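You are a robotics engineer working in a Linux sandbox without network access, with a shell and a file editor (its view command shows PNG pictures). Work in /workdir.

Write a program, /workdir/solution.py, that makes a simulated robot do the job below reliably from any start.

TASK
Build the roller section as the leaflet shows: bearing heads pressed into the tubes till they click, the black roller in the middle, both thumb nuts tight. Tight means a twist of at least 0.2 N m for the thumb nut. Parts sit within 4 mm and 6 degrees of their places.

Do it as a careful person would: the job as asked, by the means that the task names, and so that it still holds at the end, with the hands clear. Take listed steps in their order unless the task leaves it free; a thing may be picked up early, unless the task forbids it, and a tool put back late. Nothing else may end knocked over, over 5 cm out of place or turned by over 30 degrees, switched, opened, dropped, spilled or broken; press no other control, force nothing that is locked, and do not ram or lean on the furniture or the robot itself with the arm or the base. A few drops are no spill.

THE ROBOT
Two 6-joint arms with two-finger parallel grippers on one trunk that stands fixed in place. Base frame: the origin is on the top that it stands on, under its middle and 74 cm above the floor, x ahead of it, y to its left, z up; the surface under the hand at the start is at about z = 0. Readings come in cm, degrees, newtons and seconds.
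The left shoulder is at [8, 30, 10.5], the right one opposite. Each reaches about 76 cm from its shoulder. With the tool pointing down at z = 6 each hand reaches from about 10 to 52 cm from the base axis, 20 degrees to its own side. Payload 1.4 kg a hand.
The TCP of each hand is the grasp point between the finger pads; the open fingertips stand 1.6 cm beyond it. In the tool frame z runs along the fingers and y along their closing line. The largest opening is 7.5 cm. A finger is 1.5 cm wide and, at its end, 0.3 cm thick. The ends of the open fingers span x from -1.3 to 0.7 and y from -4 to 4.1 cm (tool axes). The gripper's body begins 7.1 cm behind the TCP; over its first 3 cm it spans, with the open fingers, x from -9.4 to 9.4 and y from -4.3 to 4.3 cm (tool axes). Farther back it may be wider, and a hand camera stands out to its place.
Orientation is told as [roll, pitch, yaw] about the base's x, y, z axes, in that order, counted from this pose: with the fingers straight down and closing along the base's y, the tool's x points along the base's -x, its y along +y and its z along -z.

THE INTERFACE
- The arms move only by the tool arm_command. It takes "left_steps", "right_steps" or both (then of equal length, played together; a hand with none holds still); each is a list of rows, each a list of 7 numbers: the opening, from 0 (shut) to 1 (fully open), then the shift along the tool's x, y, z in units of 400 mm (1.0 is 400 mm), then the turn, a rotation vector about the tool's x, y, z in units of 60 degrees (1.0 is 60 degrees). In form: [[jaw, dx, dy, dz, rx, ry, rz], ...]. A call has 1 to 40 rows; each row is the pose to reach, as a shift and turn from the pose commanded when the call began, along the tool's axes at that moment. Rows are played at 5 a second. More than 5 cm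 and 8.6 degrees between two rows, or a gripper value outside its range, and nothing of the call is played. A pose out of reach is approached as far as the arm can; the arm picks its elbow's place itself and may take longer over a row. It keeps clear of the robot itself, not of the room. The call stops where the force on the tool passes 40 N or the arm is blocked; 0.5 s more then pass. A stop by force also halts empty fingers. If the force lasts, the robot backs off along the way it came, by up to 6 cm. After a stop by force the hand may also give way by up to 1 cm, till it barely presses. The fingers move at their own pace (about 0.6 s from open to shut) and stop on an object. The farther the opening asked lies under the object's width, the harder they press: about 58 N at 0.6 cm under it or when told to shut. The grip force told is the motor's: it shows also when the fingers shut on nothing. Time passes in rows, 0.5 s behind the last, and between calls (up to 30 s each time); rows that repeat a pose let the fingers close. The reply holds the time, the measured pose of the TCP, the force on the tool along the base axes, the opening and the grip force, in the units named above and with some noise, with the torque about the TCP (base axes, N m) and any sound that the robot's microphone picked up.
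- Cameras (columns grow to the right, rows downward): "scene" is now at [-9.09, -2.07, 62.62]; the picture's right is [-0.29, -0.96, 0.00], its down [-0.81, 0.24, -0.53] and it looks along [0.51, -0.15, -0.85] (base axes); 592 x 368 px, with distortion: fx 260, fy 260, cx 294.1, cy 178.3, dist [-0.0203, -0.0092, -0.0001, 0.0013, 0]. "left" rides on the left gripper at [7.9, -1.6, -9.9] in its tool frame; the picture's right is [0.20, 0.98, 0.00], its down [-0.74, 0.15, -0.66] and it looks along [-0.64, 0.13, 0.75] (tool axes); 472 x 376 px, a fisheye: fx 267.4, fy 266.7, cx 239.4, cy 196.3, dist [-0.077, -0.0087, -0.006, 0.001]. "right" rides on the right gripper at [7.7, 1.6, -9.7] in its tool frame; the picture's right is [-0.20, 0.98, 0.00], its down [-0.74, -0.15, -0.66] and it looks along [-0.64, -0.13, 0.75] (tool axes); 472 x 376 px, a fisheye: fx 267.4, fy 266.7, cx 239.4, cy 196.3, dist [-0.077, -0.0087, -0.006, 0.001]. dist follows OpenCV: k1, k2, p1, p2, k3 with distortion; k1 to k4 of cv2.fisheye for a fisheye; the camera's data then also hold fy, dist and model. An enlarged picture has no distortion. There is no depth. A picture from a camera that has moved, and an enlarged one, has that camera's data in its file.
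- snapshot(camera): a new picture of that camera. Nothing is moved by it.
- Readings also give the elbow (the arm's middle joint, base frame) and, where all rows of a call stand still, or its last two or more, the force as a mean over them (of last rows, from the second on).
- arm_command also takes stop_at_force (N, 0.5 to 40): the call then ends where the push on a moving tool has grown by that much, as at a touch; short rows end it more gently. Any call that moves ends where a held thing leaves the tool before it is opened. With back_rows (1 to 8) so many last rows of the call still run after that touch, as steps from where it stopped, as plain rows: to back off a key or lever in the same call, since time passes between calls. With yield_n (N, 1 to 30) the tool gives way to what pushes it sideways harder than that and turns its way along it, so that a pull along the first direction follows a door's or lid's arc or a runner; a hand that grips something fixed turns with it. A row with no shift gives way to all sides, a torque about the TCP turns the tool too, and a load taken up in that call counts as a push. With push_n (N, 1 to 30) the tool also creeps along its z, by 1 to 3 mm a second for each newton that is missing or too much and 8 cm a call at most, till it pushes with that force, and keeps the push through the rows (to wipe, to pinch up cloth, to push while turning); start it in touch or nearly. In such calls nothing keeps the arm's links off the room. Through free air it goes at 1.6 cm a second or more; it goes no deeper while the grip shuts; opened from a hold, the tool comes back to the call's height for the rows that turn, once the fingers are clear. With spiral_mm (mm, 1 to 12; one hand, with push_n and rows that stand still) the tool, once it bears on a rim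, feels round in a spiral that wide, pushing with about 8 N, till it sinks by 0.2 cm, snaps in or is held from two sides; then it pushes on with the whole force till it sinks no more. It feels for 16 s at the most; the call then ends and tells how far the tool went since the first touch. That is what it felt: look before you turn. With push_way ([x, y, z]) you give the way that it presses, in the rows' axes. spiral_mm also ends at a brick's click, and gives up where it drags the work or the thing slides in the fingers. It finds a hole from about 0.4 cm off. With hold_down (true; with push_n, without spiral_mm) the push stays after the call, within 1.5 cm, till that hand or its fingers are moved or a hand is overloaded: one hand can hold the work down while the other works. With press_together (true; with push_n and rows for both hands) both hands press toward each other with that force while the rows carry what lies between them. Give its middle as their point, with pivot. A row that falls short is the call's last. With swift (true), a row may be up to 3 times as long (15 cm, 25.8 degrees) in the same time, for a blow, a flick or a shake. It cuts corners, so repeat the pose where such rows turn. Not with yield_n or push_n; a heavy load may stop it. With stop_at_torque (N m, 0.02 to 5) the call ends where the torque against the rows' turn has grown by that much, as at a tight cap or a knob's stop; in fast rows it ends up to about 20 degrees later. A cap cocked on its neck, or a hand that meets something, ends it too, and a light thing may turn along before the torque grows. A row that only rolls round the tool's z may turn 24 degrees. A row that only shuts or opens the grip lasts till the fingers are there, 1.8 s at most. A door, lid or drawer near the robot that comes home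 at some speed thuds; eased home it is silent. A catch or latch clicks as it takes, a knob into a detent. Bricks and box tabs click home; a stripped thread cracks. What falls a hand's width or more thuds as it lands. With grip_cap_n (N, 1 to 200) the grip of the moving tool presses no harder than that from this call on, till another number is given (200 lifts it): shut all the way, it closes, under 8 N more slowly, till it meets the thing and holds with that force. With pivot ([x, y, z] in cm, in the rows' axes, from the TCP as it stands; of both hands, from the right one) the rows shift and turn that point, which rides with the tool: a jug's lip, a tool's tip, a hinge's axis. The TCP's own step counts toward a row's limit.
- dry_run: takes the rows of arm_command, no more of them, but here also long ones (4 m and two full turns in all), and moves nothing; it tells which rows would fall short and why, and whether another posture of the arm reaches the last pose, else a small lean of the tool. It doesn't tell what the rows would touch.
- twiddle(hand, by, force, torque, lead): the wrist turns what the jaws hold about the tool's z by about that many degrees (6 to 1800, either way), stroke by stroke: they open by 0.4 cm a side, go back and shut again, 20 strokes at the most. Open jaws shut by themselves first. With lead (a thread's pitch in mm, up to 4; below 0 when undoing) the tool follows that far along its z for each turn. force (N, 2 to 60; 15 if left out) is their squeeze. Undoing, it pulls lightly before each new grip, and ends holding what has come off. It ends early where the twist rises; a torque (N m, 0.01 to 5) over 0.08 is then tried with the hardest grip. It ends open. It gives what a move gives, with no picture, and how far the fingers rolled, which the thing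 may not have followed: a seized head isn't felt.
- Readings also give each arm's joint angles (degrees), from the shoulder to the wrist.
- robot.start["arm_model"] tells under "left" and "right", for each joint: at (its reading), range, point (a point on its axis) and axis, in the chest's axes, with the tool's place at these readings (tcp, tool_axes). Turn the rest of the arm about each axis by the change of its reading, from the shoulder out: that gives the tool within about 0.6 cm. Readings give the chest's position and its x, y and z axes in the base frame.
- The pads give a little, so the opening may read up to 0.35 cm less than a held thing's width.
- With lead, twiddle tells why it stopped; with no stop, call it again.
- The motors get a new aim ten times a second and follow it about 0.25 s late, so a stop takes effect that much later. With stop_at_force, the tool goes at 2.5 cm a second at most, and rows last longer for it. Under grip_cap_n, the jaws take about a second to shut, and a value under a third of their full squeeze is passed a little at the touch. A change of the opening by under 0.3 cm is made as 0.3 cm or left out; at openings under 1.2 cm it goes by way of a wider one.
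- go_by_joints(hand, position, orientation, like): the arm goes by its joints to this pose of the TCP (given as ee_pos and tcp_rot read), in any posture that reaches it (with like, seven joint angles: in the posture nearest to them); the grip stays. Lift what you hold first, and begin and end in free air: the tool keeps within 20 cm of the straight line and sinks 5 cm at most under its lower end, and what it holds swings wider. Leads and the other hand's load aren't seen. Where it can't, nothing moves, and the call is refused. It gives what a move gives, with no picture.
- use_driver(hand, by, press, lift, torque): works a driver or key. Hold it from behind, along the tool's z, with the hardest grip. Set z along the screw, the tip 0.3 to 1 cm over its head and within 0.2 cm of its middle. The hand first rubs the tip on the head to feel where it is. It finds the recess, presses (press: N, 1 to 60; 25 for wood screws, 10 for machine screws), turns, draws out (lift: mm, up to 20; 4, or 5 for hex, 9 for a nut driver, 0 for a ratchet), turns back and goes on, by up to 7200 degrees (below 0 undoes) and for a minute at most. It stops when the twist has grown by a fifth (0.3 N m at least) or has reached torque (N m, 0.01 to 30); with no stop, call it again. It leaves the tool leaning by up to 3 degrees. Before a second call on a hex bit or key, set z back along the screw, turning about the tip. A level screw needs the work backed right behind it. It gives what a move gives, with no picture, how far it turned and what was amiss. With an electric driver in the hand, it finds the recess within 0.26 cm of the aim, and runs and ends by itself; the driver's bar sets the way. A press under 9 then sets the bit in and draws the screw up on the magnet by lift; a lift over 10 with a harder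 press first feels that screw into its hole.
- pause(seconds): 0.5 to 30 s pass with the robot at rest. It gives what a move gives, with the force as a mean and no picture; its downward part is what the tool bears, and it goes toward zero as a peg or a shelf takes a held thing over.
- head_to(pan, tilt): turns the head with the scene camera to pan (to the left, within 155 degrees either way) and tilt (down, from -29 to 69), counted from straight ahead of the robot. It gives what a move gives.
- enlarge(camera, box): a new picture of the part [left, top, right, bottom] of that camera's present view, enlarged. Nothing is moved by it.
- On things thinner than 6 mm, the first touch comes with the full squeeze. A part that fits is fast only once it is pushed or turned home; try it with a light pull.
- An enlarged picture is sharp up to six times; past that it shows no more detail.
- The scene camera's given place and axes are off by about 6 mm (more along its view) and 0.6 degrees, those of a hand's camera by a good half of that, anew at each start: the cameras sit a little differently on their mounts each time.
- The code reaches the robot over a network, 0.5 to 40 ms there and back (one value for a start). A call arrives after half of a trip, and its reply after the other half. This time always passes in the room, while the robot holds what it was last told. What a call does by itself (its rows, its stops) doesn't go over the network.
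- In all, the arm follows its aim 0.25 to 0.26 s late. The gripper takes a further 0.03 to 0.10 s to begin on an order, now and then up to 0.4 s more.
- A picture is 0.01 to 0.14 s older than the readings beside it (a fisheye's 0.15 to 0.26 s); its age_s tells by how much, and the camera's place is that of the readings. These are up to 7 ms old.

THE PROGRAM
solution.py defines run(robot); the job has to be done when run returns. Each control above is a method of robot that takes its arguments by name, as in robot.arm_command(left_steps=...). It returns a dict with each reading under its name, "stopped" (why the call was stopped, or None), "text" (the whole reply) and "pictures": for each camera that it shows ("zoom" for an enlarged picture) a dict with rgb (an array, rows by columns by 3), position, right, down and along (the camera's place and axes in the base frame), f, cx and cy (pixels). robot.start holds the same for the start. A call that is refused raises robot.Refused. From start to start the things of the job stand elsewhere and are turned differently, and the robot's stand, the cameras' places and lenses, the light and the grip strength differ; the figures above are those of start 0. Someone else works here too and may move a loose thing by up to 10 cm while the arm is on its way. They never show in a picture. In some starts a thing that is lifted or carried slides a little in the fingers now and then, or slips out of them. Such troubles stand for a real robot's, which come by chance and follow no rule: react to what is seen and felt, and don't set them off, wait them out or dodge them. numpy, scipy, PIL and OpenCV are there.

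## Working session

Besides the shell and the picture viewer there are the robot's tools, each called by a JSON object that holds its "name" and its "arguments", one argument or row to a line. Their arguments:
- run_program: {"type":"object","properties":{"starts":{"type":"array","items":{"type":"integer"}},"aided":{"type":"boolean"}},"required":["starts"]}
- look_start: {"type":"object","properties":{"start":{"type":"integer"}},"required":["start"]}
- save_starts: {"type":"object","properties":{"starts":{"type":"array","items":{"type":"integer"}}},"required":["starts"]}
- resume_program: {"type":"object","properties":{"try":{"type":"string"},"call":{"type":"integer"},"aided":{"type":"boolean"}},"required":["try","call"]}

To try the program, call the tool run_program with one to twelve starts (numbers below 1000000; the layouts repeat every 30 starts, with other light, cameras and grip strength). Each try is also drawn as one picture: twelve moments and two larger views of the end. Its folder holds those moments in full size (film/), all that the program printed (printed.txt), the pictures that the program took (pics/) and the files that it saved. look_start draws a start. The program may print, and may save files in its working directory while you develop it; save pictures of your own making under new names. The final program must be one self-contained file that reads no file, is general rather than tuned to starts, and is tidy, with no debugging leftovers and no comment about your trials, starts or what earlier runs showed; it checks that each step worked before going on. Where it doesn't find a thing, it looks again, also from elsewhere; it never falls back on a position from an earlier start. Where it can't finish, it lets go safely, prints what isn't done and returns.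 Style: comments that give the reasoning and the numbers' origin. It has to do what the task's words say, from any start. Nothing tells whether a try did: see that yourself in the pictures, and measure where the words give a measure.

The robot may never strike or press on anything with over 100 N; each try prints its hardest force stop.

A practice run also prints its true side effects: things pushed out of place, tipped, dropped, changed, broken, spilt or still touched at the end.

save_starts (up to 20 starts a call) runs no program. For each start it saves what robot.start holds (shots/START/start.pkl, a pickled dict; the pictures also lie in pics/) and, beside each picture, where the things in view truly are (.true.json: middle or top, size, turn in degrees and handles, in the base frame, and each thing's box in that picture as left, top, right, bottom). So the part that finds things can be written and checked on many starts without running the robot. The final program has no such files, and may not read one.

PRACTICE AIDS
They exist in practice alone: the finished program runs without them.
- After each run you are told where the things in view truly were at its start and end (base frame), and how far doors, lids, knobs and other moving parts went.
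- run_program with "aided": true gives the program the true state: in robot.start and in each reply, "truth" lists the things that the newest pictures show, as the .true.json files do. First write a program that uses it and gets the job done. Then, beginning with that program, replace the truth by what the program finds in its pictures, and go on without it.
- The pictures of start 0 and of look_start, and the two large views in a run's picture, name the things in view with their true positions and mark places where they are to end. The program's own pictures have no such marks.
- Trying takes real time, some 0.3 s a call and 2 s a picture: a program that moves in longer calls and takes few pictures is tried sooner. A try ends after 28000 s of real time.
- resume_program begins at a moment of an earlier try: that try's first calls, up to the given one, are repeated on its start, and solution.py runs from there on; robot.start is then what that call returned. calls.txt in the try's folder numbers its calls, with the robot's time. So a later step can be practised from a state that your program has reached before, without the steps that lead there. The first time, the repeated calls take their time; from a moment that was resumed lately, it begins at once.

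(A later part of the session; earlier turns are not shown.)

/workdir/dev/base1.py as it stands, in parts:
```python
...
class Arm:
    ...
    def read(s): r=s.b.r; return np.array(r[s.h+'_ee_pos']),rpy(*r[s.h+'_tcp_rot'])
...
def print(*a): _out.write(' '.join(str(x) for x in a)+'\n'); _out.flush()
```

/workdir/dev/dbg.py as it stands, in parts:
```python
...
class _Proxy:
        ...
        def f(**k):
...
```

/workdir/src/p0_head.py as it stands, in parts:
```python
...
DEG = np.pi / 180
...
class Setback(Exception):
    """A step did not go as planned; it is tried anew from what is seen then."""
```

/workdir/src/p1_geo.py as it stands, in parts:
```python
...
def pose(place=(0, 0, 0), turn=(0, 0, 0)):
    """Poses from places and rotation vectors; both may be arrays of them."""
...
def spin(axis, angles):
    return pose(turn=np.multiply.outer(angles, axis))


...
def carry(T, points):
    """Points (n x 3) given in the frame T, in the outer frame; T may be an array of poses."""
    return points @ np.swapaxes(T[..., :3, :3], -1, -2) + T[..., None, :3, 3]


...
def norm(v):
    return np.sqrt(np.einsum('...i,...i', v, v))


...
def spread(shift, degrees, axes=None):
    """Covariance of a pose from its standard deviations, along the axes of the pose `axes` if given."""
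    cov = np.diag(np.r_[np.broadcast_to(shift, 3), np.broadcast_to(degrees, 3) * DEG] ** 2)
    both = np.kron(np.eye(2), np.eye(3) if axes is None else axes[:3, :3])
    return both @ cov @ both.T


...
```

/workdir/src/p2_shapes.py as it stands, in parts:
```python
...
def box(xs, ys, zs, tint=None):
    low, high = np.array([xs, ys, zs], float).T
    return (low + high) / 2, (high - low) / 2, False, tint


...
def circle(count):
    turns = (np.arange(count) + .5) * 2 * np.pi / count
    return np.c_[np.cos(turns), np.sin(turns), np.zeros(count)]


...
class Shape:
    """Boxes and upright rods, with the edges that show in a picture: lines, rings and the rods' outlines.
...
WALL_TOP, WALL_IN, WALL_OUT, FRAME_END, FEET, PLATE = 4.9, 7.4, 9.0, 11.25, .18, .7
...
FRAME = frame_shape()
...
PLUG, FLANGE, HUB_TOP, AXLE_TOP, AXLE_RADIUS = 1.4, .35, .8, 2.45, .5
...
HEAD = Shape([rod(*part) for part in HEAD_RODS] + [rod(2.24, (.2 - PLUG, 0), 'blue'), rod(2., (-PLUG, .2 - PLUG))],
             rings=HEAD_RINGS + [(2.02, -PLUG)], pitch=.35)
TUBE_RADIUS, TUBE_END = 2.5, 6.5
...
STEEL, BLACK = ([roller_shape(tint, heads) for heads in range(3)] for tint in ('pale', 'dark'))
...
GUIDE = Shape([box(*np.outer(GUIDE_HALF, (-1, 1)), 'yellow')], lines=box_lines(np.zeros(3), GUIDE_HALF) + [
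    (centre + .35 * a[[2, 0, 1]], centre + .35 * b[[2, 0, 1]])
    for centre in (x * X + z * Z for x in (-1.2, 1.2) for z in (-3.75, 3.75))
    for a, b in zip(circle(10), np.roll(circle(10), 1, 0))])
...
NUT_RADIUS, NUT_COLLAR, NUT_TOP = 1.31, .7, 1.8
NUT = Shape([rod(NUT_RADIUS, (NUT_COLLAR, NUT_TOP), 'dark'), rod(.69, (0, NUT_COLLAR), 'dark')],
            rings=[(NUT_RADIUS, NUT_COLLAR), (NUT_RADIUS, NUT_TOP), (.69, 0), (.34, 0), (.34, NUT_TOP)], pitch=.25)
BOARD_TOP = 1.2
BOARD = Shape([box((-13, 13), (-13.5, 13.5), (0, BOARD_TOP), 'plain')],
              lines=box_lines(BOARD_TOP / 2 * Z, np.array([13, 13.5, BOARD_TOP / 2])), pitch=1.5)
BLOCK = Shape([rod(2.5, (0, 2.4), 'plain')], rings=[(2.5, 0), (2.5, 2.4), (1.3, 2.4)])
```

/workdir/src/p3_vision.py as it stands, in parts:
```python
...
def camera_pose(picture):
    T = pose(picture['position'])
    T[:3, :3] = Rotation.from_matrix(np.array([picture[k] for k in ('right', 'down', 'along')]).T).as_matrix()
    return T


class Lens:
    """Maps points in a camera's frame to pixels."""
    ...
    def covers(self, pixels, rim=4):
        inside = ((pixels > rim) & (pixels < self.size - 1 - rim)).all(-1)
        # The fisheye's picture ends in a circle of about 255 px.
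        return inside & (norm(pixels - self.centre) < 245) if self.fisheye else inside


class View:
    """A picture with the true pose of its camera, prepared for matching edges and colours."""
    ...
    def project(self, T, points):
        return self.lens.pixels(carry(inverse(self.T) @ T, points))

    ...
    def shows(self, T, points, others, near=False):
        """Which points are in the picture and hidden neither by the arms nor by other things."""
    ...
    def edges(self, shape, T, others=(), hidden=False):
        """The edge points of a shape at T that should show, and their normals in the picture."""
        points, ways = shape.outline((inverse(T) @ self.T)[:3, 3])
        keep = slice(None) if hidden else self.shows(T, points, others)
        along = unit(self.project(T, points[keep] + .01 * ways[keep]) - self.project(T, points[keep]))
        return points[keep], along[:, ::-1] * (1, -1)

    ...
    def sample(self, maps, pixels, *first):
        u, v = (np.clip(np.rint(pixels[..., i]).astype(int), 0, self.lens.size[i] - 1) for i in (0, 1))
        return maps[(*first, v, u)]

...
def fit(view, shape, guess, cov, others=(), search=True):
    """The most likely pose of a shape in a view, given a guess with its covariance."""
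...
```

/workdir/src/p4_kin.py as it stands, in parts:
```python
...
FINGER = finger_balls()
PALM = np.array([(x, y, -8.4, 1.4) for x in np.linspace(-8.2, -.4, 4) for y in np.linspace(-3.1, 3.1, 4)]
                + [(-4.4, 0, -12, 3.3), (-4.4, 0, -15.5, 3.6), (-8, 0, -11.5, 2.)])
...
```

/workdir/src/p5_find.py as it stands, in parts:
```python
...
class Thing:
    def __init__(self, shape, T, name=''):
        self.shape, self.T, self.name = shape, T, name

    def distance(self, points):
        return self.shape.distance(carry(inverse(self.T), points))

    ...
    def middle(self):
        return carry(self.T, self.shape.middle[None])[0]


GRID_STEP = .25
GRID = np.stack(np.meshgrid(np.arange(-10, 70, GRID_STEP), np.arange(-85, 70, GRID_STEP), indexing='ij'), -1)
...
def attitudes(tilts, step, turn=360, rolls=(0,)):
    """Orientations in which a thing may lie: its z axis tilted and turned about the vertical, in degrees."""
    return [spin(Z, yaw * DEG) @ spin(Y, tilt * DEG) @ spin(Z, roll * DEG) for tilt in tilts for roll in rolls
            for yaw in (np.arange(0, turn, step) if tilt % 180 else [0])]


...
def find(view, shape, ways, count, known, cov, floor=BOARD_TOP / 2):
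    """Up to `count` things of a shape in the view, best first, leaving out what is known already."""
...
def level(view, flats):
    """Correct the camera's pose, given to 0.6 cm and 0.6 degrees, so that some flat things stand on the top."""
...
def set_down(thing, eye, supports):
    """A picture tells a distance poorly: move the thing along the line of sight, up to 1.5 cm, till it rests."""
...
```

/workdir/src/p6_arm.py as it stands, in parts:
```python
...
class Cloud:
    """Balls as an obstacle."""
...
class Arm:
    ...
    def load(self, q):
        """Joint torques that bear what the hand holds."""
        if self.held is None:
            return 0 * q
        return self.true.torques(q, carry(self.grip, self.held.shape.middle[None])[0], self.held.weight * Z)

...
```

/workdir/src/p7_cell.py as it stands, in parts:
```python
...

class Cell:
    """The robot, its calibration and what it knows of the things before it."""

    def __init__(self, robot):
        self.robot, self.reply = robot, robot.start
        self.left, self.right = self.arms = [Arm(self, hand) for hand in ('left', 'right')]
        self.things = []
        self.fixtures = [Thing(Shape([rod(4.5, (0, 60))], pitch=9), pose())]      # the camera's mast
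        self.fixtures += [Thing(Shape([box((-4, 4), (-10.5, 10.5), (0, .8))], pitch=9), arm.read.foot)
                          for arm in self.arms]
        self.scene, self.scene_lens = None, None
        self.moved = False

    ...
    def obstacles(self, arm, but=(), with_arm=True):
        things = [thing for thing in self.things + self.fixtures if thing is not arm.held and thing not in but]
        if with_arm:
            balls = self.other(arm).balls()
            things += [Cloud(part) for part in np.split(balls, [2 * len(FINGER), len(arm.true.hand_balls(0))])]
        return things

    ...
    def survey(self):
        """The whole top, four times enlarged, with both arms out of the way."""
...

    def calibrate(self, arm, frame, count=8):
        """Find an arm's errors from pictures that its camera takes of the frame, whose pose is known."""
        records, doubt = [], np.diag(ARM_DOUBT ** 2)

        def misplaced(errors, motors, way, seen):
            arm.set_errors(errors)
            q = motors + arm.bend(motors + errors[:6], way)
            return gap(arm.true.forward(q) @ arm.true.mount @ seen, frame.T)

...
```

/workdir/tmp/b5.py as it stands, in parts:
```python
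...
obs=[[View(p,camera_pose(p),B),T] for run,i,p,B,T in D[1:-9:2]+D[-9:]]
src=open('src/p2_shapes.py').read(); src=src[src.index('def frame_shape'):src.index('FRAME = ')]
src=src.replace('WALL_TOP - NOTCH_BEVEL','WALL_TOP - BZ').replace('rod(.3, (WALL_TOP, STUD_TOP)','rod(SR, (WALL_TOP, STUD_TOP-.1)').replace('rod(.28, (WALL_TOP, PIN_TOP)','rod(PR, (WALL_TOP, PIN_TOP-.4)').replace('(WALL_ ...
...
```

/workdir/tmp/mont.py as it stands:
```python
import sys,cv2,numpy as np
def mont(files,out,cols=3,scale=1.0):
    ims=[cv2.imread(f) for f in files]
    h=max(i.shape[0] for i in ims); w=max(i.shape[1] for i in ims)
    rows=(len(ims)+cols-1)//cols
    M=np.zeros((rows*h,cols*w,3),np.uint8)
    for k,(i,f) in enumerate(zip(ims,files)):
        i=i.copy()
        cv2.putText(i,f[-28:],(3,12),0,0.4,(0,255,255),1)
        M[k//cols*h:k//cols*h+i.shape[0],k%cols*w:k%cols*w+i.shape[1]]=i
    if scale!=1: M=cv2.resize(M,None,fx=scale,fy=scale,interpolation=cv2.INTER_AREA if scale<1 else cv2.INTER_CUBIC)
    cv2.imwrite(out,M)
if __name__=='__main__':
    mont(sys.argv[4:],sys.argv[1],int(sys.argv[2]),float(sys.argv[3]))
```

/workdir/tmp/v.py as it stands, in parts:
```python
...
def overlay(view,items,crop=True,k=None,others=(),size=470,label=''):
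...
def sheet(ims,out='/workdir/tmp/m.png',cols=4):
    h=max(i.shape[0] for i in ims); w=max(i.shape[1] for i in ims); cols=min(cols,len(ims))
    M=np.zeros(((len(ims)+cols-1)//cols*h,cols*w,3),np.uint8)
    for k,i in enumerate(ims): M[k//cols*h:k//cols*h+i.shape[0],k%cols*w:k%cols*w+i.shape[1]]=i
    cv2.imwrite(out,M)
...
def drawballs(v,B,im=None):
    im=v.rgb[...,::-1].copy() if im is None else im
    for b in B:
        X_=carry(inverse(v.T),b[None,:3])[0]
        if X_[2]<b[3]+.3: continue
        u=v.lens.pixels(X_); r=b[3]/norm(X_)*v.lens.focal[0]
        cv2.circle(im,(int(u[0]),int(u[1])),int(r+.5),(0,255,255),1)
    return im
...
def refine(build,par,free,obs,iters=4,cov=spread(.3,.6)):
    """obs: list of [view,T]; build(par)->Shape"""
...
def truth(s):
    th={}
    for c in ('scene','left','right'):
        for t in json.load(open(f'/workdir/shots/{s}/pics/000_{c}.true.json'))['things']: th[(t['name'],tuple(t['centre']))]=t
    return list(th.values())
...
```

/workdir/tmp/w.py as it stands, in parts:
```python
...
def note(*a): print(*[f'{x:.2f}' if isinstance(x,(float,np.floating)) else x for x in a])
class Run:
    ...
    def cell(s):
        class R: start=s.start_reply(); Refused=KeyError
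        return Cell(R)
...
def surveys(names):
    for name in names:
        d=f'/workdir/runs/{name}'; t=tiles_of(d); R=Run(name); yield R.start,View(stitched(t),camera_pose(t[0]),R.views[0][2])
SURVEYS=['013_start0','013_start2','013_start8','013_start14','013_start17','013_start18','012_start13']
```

View /workdir/tmp/m.png

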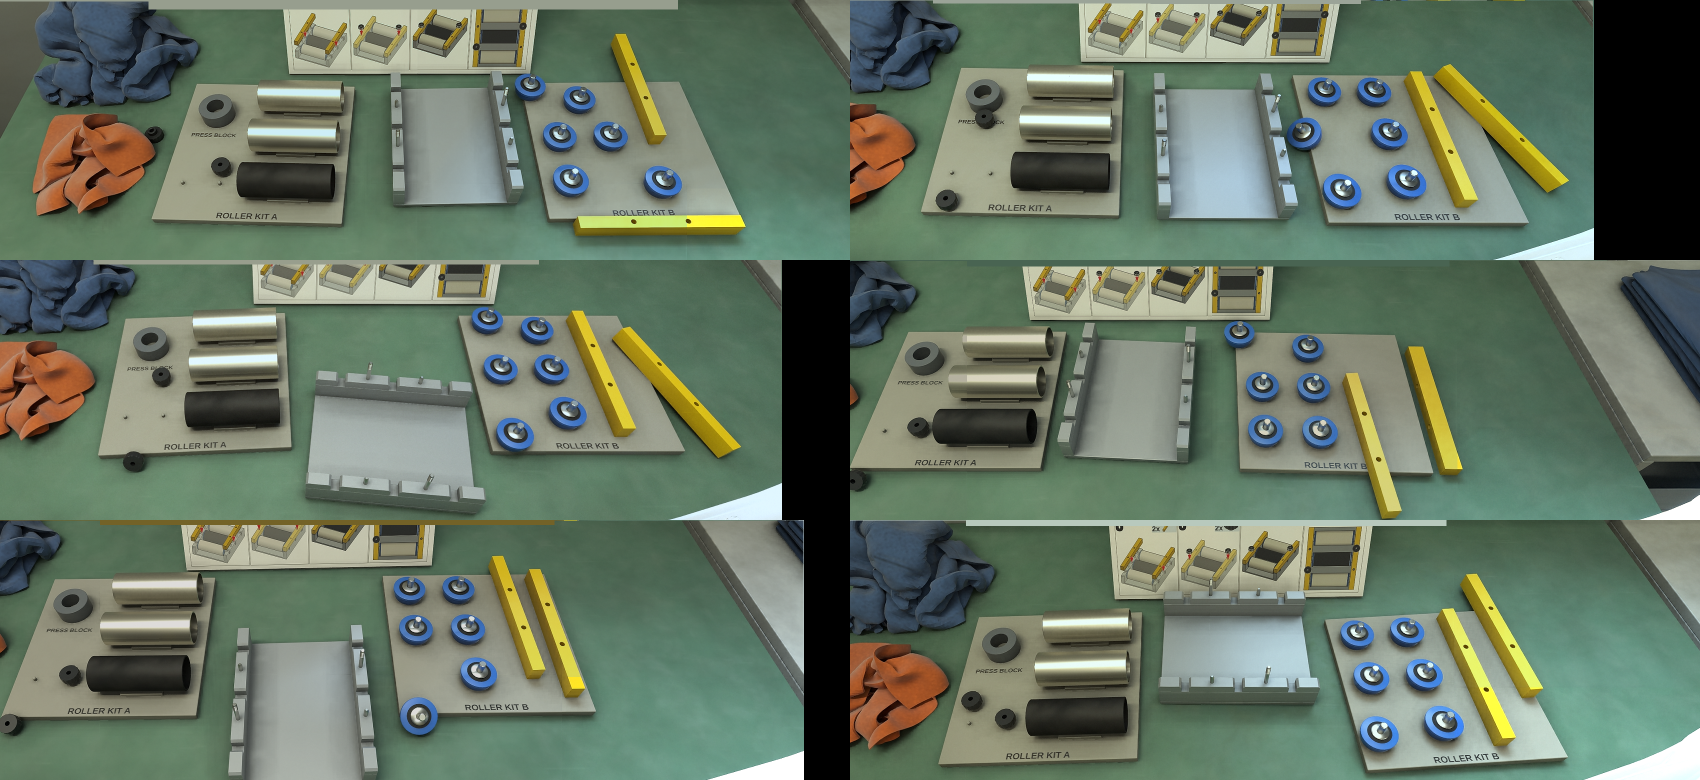

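```bash
cd /workdir && cat > tmp/f2.py <<'E'
exec(open('/workdir/tmp/w.py').read())
ims=[]
for s in (0,2,8,14,17,18):
    st=pickle.load(open(f'shots/{s}/start.pkl','rb')); p=st['pictures']['scene']; L=Lens(p); T=camera_pose(p)
    g=p['rgb'].astype(float); ims.append(cv2.resize(p['rgb'][:150,100:400,::-1],None,fx=2,fy=2,interpolation=cv2.INTER_CUBIC))
    v=View(p,T); best=None
    b=[t for t in truth(s) if t['name']=='tube board'][0]; c=np.array(b['centre']); yaw=(b['yaw']+90)*DEG
    def build(par):
        w,h,l=par['w'],par['h'],par['l']; top=np.array([l,0,h])
        return Shape([box((l,l+.1),(-w,w),(0,.1),'plain')],lines=[(-w*Y,w*Y),(-w*Y,top-w*Y),(w*Y,top+w*Y),(top-w*Y,top+w*Y)],pitch=1.)
    res=[]
    for w in (19,20,21,22):
      for l in (3,7,11):
        sh=build(dict(w=w,h=27,l=l)); f=fit(v,sh,pose((c[0]+16,c[1]-26,0)),spread((2,3,.2),(.3,.3,2))); res.append((f.edges,w,l,f.T))
    e,w,l,Tf=max(res,key=lambda r:r[0]); par=dict(w=w,h=27.,l=l); o=[[v,Tf]]
    import io,contextlib
    with contextlib.redirect_stdout(io.StringIO()): par=refine(build,par,['w','h','l'],o,iters=14,cov=spread((1,1,.1),(.2,.2,1)))
    print(s,round(e,2),par,o[0][1][:3,3],o[0][1][:3,3]-c,fit(v,build(par),o[0][1],spread(.2,.3)).edges)
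    ims[-1]=overlay(v,[(build(par),o[0][1])],size=400)
sheet(ims,cols=3)
E
OMP_NUM_THREADS=1 python tmp/f2.py
```

```text
0 0.58 {'w': np.float64(21.43652364429705), 'h': np.float64(25.767650062012066), 'l': np.float64(14.28498198881475)} [55.62 -8.7   0.04] [ 18.32 -28.5   -1.76] 0.7671726275175564
2 0.64 {'w': np.float64(21.272028935942515), 'h': np.float64(25.787018063885), 'l': np.float64(13.900671291656025)} [55.46 -3.33  0.44] [ 17.86 -23.53  -1.36] 0.8244793933579965Traceback (most recent call last):
  File "/workdir/tmp/f2.py", line 7, in <module>
    b=[t for t in truth(s) if t['name']=='tube board'][0]; c=np.array(b['centre']); yaw=(b['yaw']+90)*DEG
      ~~~~~~~~~~~~~~~~~~~~~~~~~~~~~~~~~~~~~~~~~~~~~~~~^^^
IndexError: list index out of range
```

View /workdir/tmp/m.png

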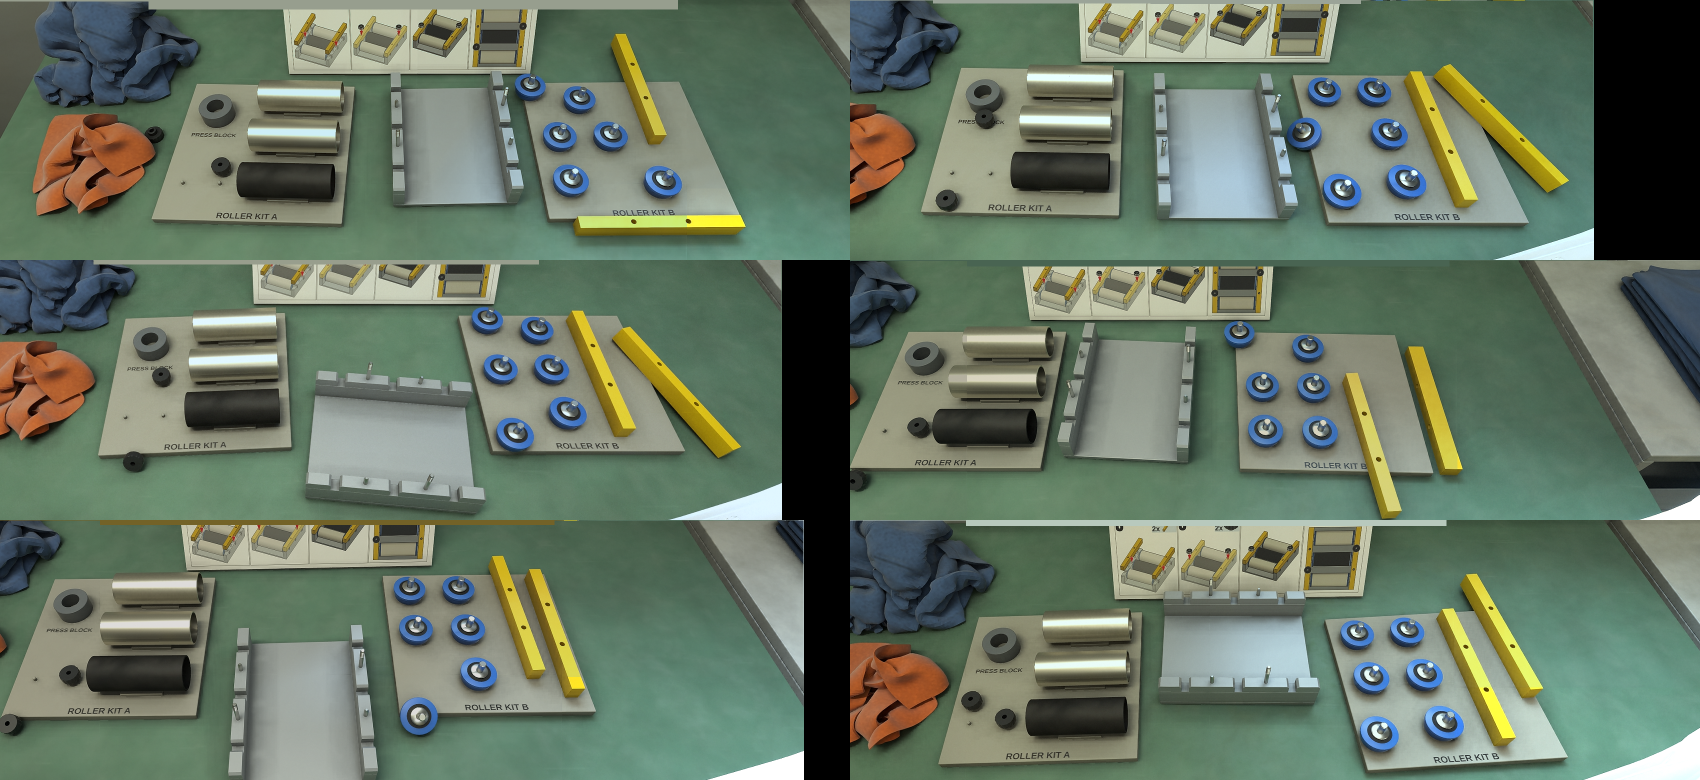

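```bash
cd /workdir && python - <<'E'
import re
p='src/p2_shapes.py'; s=open(p).read()
s=s.replace("BLOCK = Shape(","""# The leaflet, an A3 sheet on a board that leans back; the survey shows its lowest strip.
LEAFLET_LEAN = 28.5
LEAFLET_FOOT = Shape([box((0, .3), (-21.3, 21.3), (0, 8), 'pale')], pitch=1., lines=[
    (-21.3 * Y, 21.3 * Y), *((y * Y, y * Y + 8 * Z) for y in (-21.3, 21.3))])
LEAFLET = Shape([box((-.3, 15), (-21.6, 21.6), (-8, 30))], pitch=9)
BLOCK = Shape(""")
open(p,'w').write(s)
p='src/p5_find.py'; s=open(p).read()
s=s.replace("""    def __init__(self, shape, T, name=''):
        self.shape, self.T, self.name = shape, T, name
""","""    def __init__(self, shape, T):
        self.shape, self.T = shape, T
        self.fitted = False     # whether it has been put into its place in the frame

    @property
    def kind(self):
        return KINDS.get(self.shape)
""")
open(p,'w').write(s)
E
cat > src/p5b_kinds.py <<'E'
# ---------------------------------------------------------------- the loose parts and how to hold them

class Grasps:
    """Tool poses in a thing's frame, with the thing's width there and how poor a hold each gives."""

    def __init__(self, poses, widths, costs):
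        self.poses, self.widths, self.costs = np.array(poses), np.array(widths), np.array(costs)

    def only(self, keep):
        return Grasps(self.poses[keep], self.widths[keep], self.costs[keep])


def grasps_on(shape, seats, tilts):
    """Grasps across the z axis at seats (z, width, roll, cost), where no other step of the shape is in the way.

    Tilt 0 comes from +z; a positive tilt lowers the camera's side. Depth draws the seat toward the fingertips.
    """
    rows = []
    for z, width, roll, cost in seats:
        finger = FINGER + (0, width / 2 + .03, 0, 0)
        balls = np.vstack([finger, finger * (1, -1, 1, 1), PALM + (0, 0, 0, .5)])
        for tilt in tilts:
            poses = spin(Z, roll * DEG) @ pose(z * Z, (180 - tilt) * DEG * Y) @ pose(np.outer((0, -.35, -.7, -1), Z))
            free = (shape.distance(carry(poses @ pose(.1 * Z), balls[:, :3])) > balls[:, 3]).all(1)
            rows += [(poses[i], width, cost + .25 * i) for i in np.flatnonzero(free)[:1 if width > 4.8 else 3]]
    return Grasps(*zip(*rows))


class Kind:
    """A sort of loose part: its weight, the ways it may lie, its turns onto itself about z, and its grasps."""

    def __init__(self, name, shape, weight, ways, seats, tilts, turn_step=15):
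        self.name, self.weight, self.ways = name, weight, ways
        self.turns = spin(Z, np.arange(0, 360, turn_step) * DEG)
        self.grasps = grasps_on(shape, seats, tilts)
        self.doubt = spread((.7, .7, .6), 3 if shape.size > 10 else 11)     # of a match in the survey


ALL_ROUND = np.arange(-170, 181, 10)
ACROSS = ALL_ROUND[np.abs(np.abs(ALL_ROUND) - 90) <= 40]
FLIPS = spin(X, np.array([0, np.pi]))
HEAD_WEIGHT = .3
KINDS = {
    HEAD: Kind('bearing head', HEAD, HEAD_WEIGHT, attitudes((0, 35, 77, 132, 180), 30),
               [(1.75, 2 * AXLE_RADIUS, 0, 0), (FLANGE / 2, 5, 0, 1), (-.8, 4.48, 0, 1)], ALL_ROUND),
    NUT: Kind('thumb nut', NUT, .1, attitudes(range(0, 181, 30), 30), [(1.25, 2 * NUT_RADIUS, 0, 0)], ALL_ROUND),
    GUIDE: Kind('side guide', GUIDE, 1., attitudes((90,), 3, 180, (0, 90)),
                [(z, width, roll, (z / 5) ** 2) for z in (-6, -3.75, -2, 0, 2, 3.75, 6)
                 for width, roll in ((1.8, 0), (2.4, 90))], ACROSS, 180)}
for name, shapes, weight in (('steel tube', STEEL, 1.5), ('black tube', BLACK, 1.)):
    for heads, shape in enumerate(shapes):
        KINDS[shape] = Kind(name, shape, weight + heads * HEAD_WEIGHT, attitudes((90, 0), 5, 360 if heads == 1 else 180),
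                            [(z, 2 * TUBE_RADIUS, 0, (z / 3.5) ** 2) for z in np.arange(-4.5, 5, 1.5)], ACROSS)


E
python - <<'E'
p='/workdir/src/p6_arm.py'; s=open(p).read()
s=s.replace("self.held.weight * Z","self.held.kind.weight * Z")
open(p,'w').write(s)
p='/workdir/src/p7_cell.py'; s=open(p).read()
s=s.replace('''    def calibrate(self''','''    def inventory(self):
        """Find what stays put, level the scene camera by it, and find the parts."""
        view, flat = self.survey(), attitudes((0,), 1, rolls=range(0, 180, 3))
        frames = find(view, FRAME, flat, 1, [], spread(.8, (.7, .7, 2)), FEET)
        if not frames or frames[0].score < SURE:
            raise Setback('the frame is not in sight')
        boards = [board for board in find(view, BOARD, flat, 2, frames, spread(.8, (.7, .7, 2)), 0) if board.score > SURE]
        level(view, frames + boards)
        self.scene, self.frame, self.boards = view.T, frames[0], boards
        self.things = frames + boards
        leaning = [spin(Z, yaw * DEG) @ spin(Y, LEAFLET_LEAN * DEG) for yaw in range(-15, 16, 2)]
        for shape, solid, ways, floor, doubt in ((LEAFLET_FOOT, LEAFLET, leaning, 0, spread((1, 1, .15), (.3, .5, 2))),
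                                                 (BLOCK, BLOCK, [pose()], BOARD_TOP, spread((.7, .7, .1), .3))):
            self.things += [Thing(solid, thing.T) for thing in find(view, shape, ways, 1, self.things, doubt, floor)
                            if note(thing.score, thing.T[:3, 3]) or thing.score > .85]
        self.find_parts(view, [BLACK[0]] + 2 * [STEEL[0]] + 2 * [GUIDE] + 6 * [HEAD] + 2 * [NUT])
        self.map_top(view)

    def find_parts(self, view, shapes):
        """Search the survey for parts, one for each entry of shapes."""
        for shape in dict.fromkeys(shapes):
            kind = KINDS[shape]
            for thing in find(view, shape, kind.ways, shapes.count(shape), self.things, kind.doubt):
                note(kind.name, thing.score, thing.middle())
                if thing.score > SURE:
                    set_down(thing, view.T[:3, 3], self.boards)
                    self.things.append(thing)

    def map_top(self, view):
        """Note where the top is bare, and fill what is neither bare nor known with balls, as low heaps."""
        points = np.dstack([GRID, 0 * GRID[..., 0]])[::2, ::2]
        pixels = view.project(pose(), points)
        bare = view.sample(view.colours['top'], pixels) & view.lens.covers(pixels)
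        heaped = ~bare & (points[..., 0] > 12)
        heaped[heaped] = view.shows(pose(), points[heaped], self.things, near=True)
        room, height = (2 * GRID_STEP * cv2.distanceTransform(np.uint8(mask), cv2.DIST_L2, 5)
                        for mask in (cv2.medianBlur(np.uint8(bare), 3), heaped))
        self.bare = np.dstack([points, room])[::4, ::4].reshape(-1, 4)
        heaps = np.dstack([points, np.minimum(height - .5, 6)])[::3, ::3].reshape(-1, 4)
        kept = np.zeros((1, 4))
        for ball in heaps[np.argsort(-heaps[:, 3])][:np.sum(heaps[:, 3] > 1)]:
            if (norm(kept[:, :3] - ball[:3]) - .7 * kept[:, 3]).min() > 0:
                kept = np.vstack([kept, ball])
        self.clutter = [Cloud(kept[side]) for side in (kept[:, 1] > 0, kept[:, 1] <= 0) if side.any()]

    def calibrate(self''')
s=s.replace("for thing in self.things + self.fixtures if","for thing in self.things + self.fixtures + self.clutter if")
s=s.replace("        self.things = []\n","        self.things, self.clutter = [], []\n")
s=s.replace("class Cell:","SURE = .9      # a match of the right thing scores 1 to 1.4, a chance one seldom reaches this\n\n\nclass Cell:")
open(p,'w').write(s)
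E
cat > tmp/f3.py <<'E'
exec(open('/workdir/tmp/w.py').read())
print({k.name:len(k.grasps.poses) for k in KINDS.values()})
ims=[]
for i in sys.argv[2:]:
    name=SURVEYS[int(i)]; (s,v),=surveys([name]); R=Run(name); c=R.cell(); c.survey=lambda:v; t=time.time(); print('==',s)
    c.inventory(); print(time.time()-t,[len(k.balls) for k in c.clutter]); im=drawballs(v,np.vstack([k.balls for k in c.clutter]))
    for th in c.things:
        for p in v.project(th.T,th.shape.skin if th.shape is LEAFLET else v.edges(th.shape,th.T)[0]): cv2.circle(im,(int(p[0]),int(p[1])),2,(255,0,255),-1)
    for p in v.project(pose(),c.bare[c.bare[:,3]>4,:3]): cv2.circle(im,(int(p[0]),int(p[1])),3,(255,255,255),-1)
    ims.append(cv2.resize(im,None,fx=.42,fy=.42,interpolation=cv2.INTER_AREA))
    pickle.dump(dict(things=[(next((k for k,x in dict(globals(),S0=STEEL[0],B0=BLACK[0]).items() if x is t.shape and k not in('shape','solid'))),t.T) for t in c.things],clutter=[k.balls for k in c.clutter],bare=c.bare),open(f'/workdir/tmp/inv{s}.pkl','wb'))
sheet(ims,cols=1,out=f'/workdir/tmp/m{sys.argv[1]}.png')
print(c.left.true.limits/DEG)
E
export OMP_NUM_THREADS=1; (python tmp/f3.py a 0 1 2 > tmp/o1.txt 2>&1 &  python tmp/f3.py b 3 4 5 6 > tmp/o2.txt 2>&1; wait); cat tmp/o1.txt tmp/o2.txt | grep -v "bearing head 1\|side guide 1"; python tmp/mont.py tmp/m.png 2 1 tmp/ma.png tmp/mb.png
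```

```text
{'bearing head': 90, 'thumb nut': 108, 'side guide': 708, 'steel tube': 120, 'black tube': 120}
== 0
1.38 [54.83 -8.24 -0.19]
1.08 [43.21 27.91  1.41]
black tube 1.34 [30.22 13.96  3.68]
steel tube 1.29 [46.19 14.52  3.74]
steel tube 1.28 [38.2  14.23  3.72]
thumb nut 1.28 [30.48 24.51  2.12]
thumb nut 1.05 [28.36 33.29  2.65]
40.636950969696045 [92, 11]
== 2
1.38 [55.04 -1.4   0.03]
0.91 [44.2  29.68  1.34]
black tube 1.36 [29.92 16.42  3.75]
steel tube 1.30 [45.96 15.97  3.81]
steel tube 1.26 [37.95 16.2   3.76]
thumb nut 1.23 [33.27 26.96  2.28]
thumb nut 1.16 [41.05 39.93  0.95]
43.206493616104126 [80, 28]
== 8
1.40 [ 49.46 -13.14  -0.2 ]
1.04 [39.62 22.38  1.47]
black tube 1.23 [25.9   9.17  3.68]
steel tube 1.21 [41.94  8.88  3.69]
steel tube 1.20 [33.94  9.04  3.65]
thumb nut 1.25 [22.05 24.64  2.05]
thumb nut 1.14 [35.83 21.85  1.83]
37.46171712875366 [89, 1]
[[-173.  148.]
 [ -88.  118.]
 [ -88.   85.]
 [ -88.   88.]
 [ -88.   88.]
 [-118.  118.]]
{'bearing head': 90, 'thumb nut': 108, 'side guide': 708, 'steel tube': 120, 'black tube': 120}
== 14
1.39 [ 55.07 -13.6   -0.16]
1.12 [43.35 23.17  1.44]
black tube 1.33 [30.55  9.02  3.75]
steel tube 1.22 [46.72  9.88  3.54]
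steel tube 1.12 [40.23  9.68  4.73]
thumb nut 1.24 [37.3  20.72  1.82]
thumb nut 1.13 [23.33 22.36  1.66]
38.35747838020325 [84, 1]
== 17
1.40 [54.47  7.04 -0.17]
1.11 [43.17 42.42  1.42]
black tube 1.25 [29.64 28.99  3.77]
steel tube 1.18 [45.79 29.06  3.63]
steel tube 1.11 [37.78 29.08  3.6 ]
thumb nut 1.23 [30.44 39.65  1.96]
thumb nut 1.16 [22.5  46.25  1.41]
41.76642441749573 [45, 46]
== 18
1.39 [53.65 -0.5  -0.5 ]
1.27 [42.27 36.26  1.29]
black tube 1.26 [29.55 23.27  2.96]
steel tube 1.21 [45.63 23.4   2.91]
steel tube 1.20 [37.6  23.35  2.92]
thumb nut 1.22 [29.94 33.62  1.51]
thumb nut 1.03 [ 23.14 -19.04   1.63]
38.822638511657715 [58, 33]
== 13
1.23 [49.87 -8.06 -0.04]
1.06 [38.05 29.5   1.44]
black tube 1.36 [24.81 15.68  3.85]
steel tube 1.26 [40.83 16.07  3.85]
steel tube 1.23 [32.81 15.88  3.86]
thumb nut 1.32 [25.24 26.25  2.17]
thumb nut 1.31 [28.2  31.75  2.17]
31.25256037712097 [98, 15]
[[-173.  148.]
 [ -88.  118.]
 [ -88.   85.]
 [ -88.   88.]
 [ -88.   88.]
 [-118.  118.]]
```

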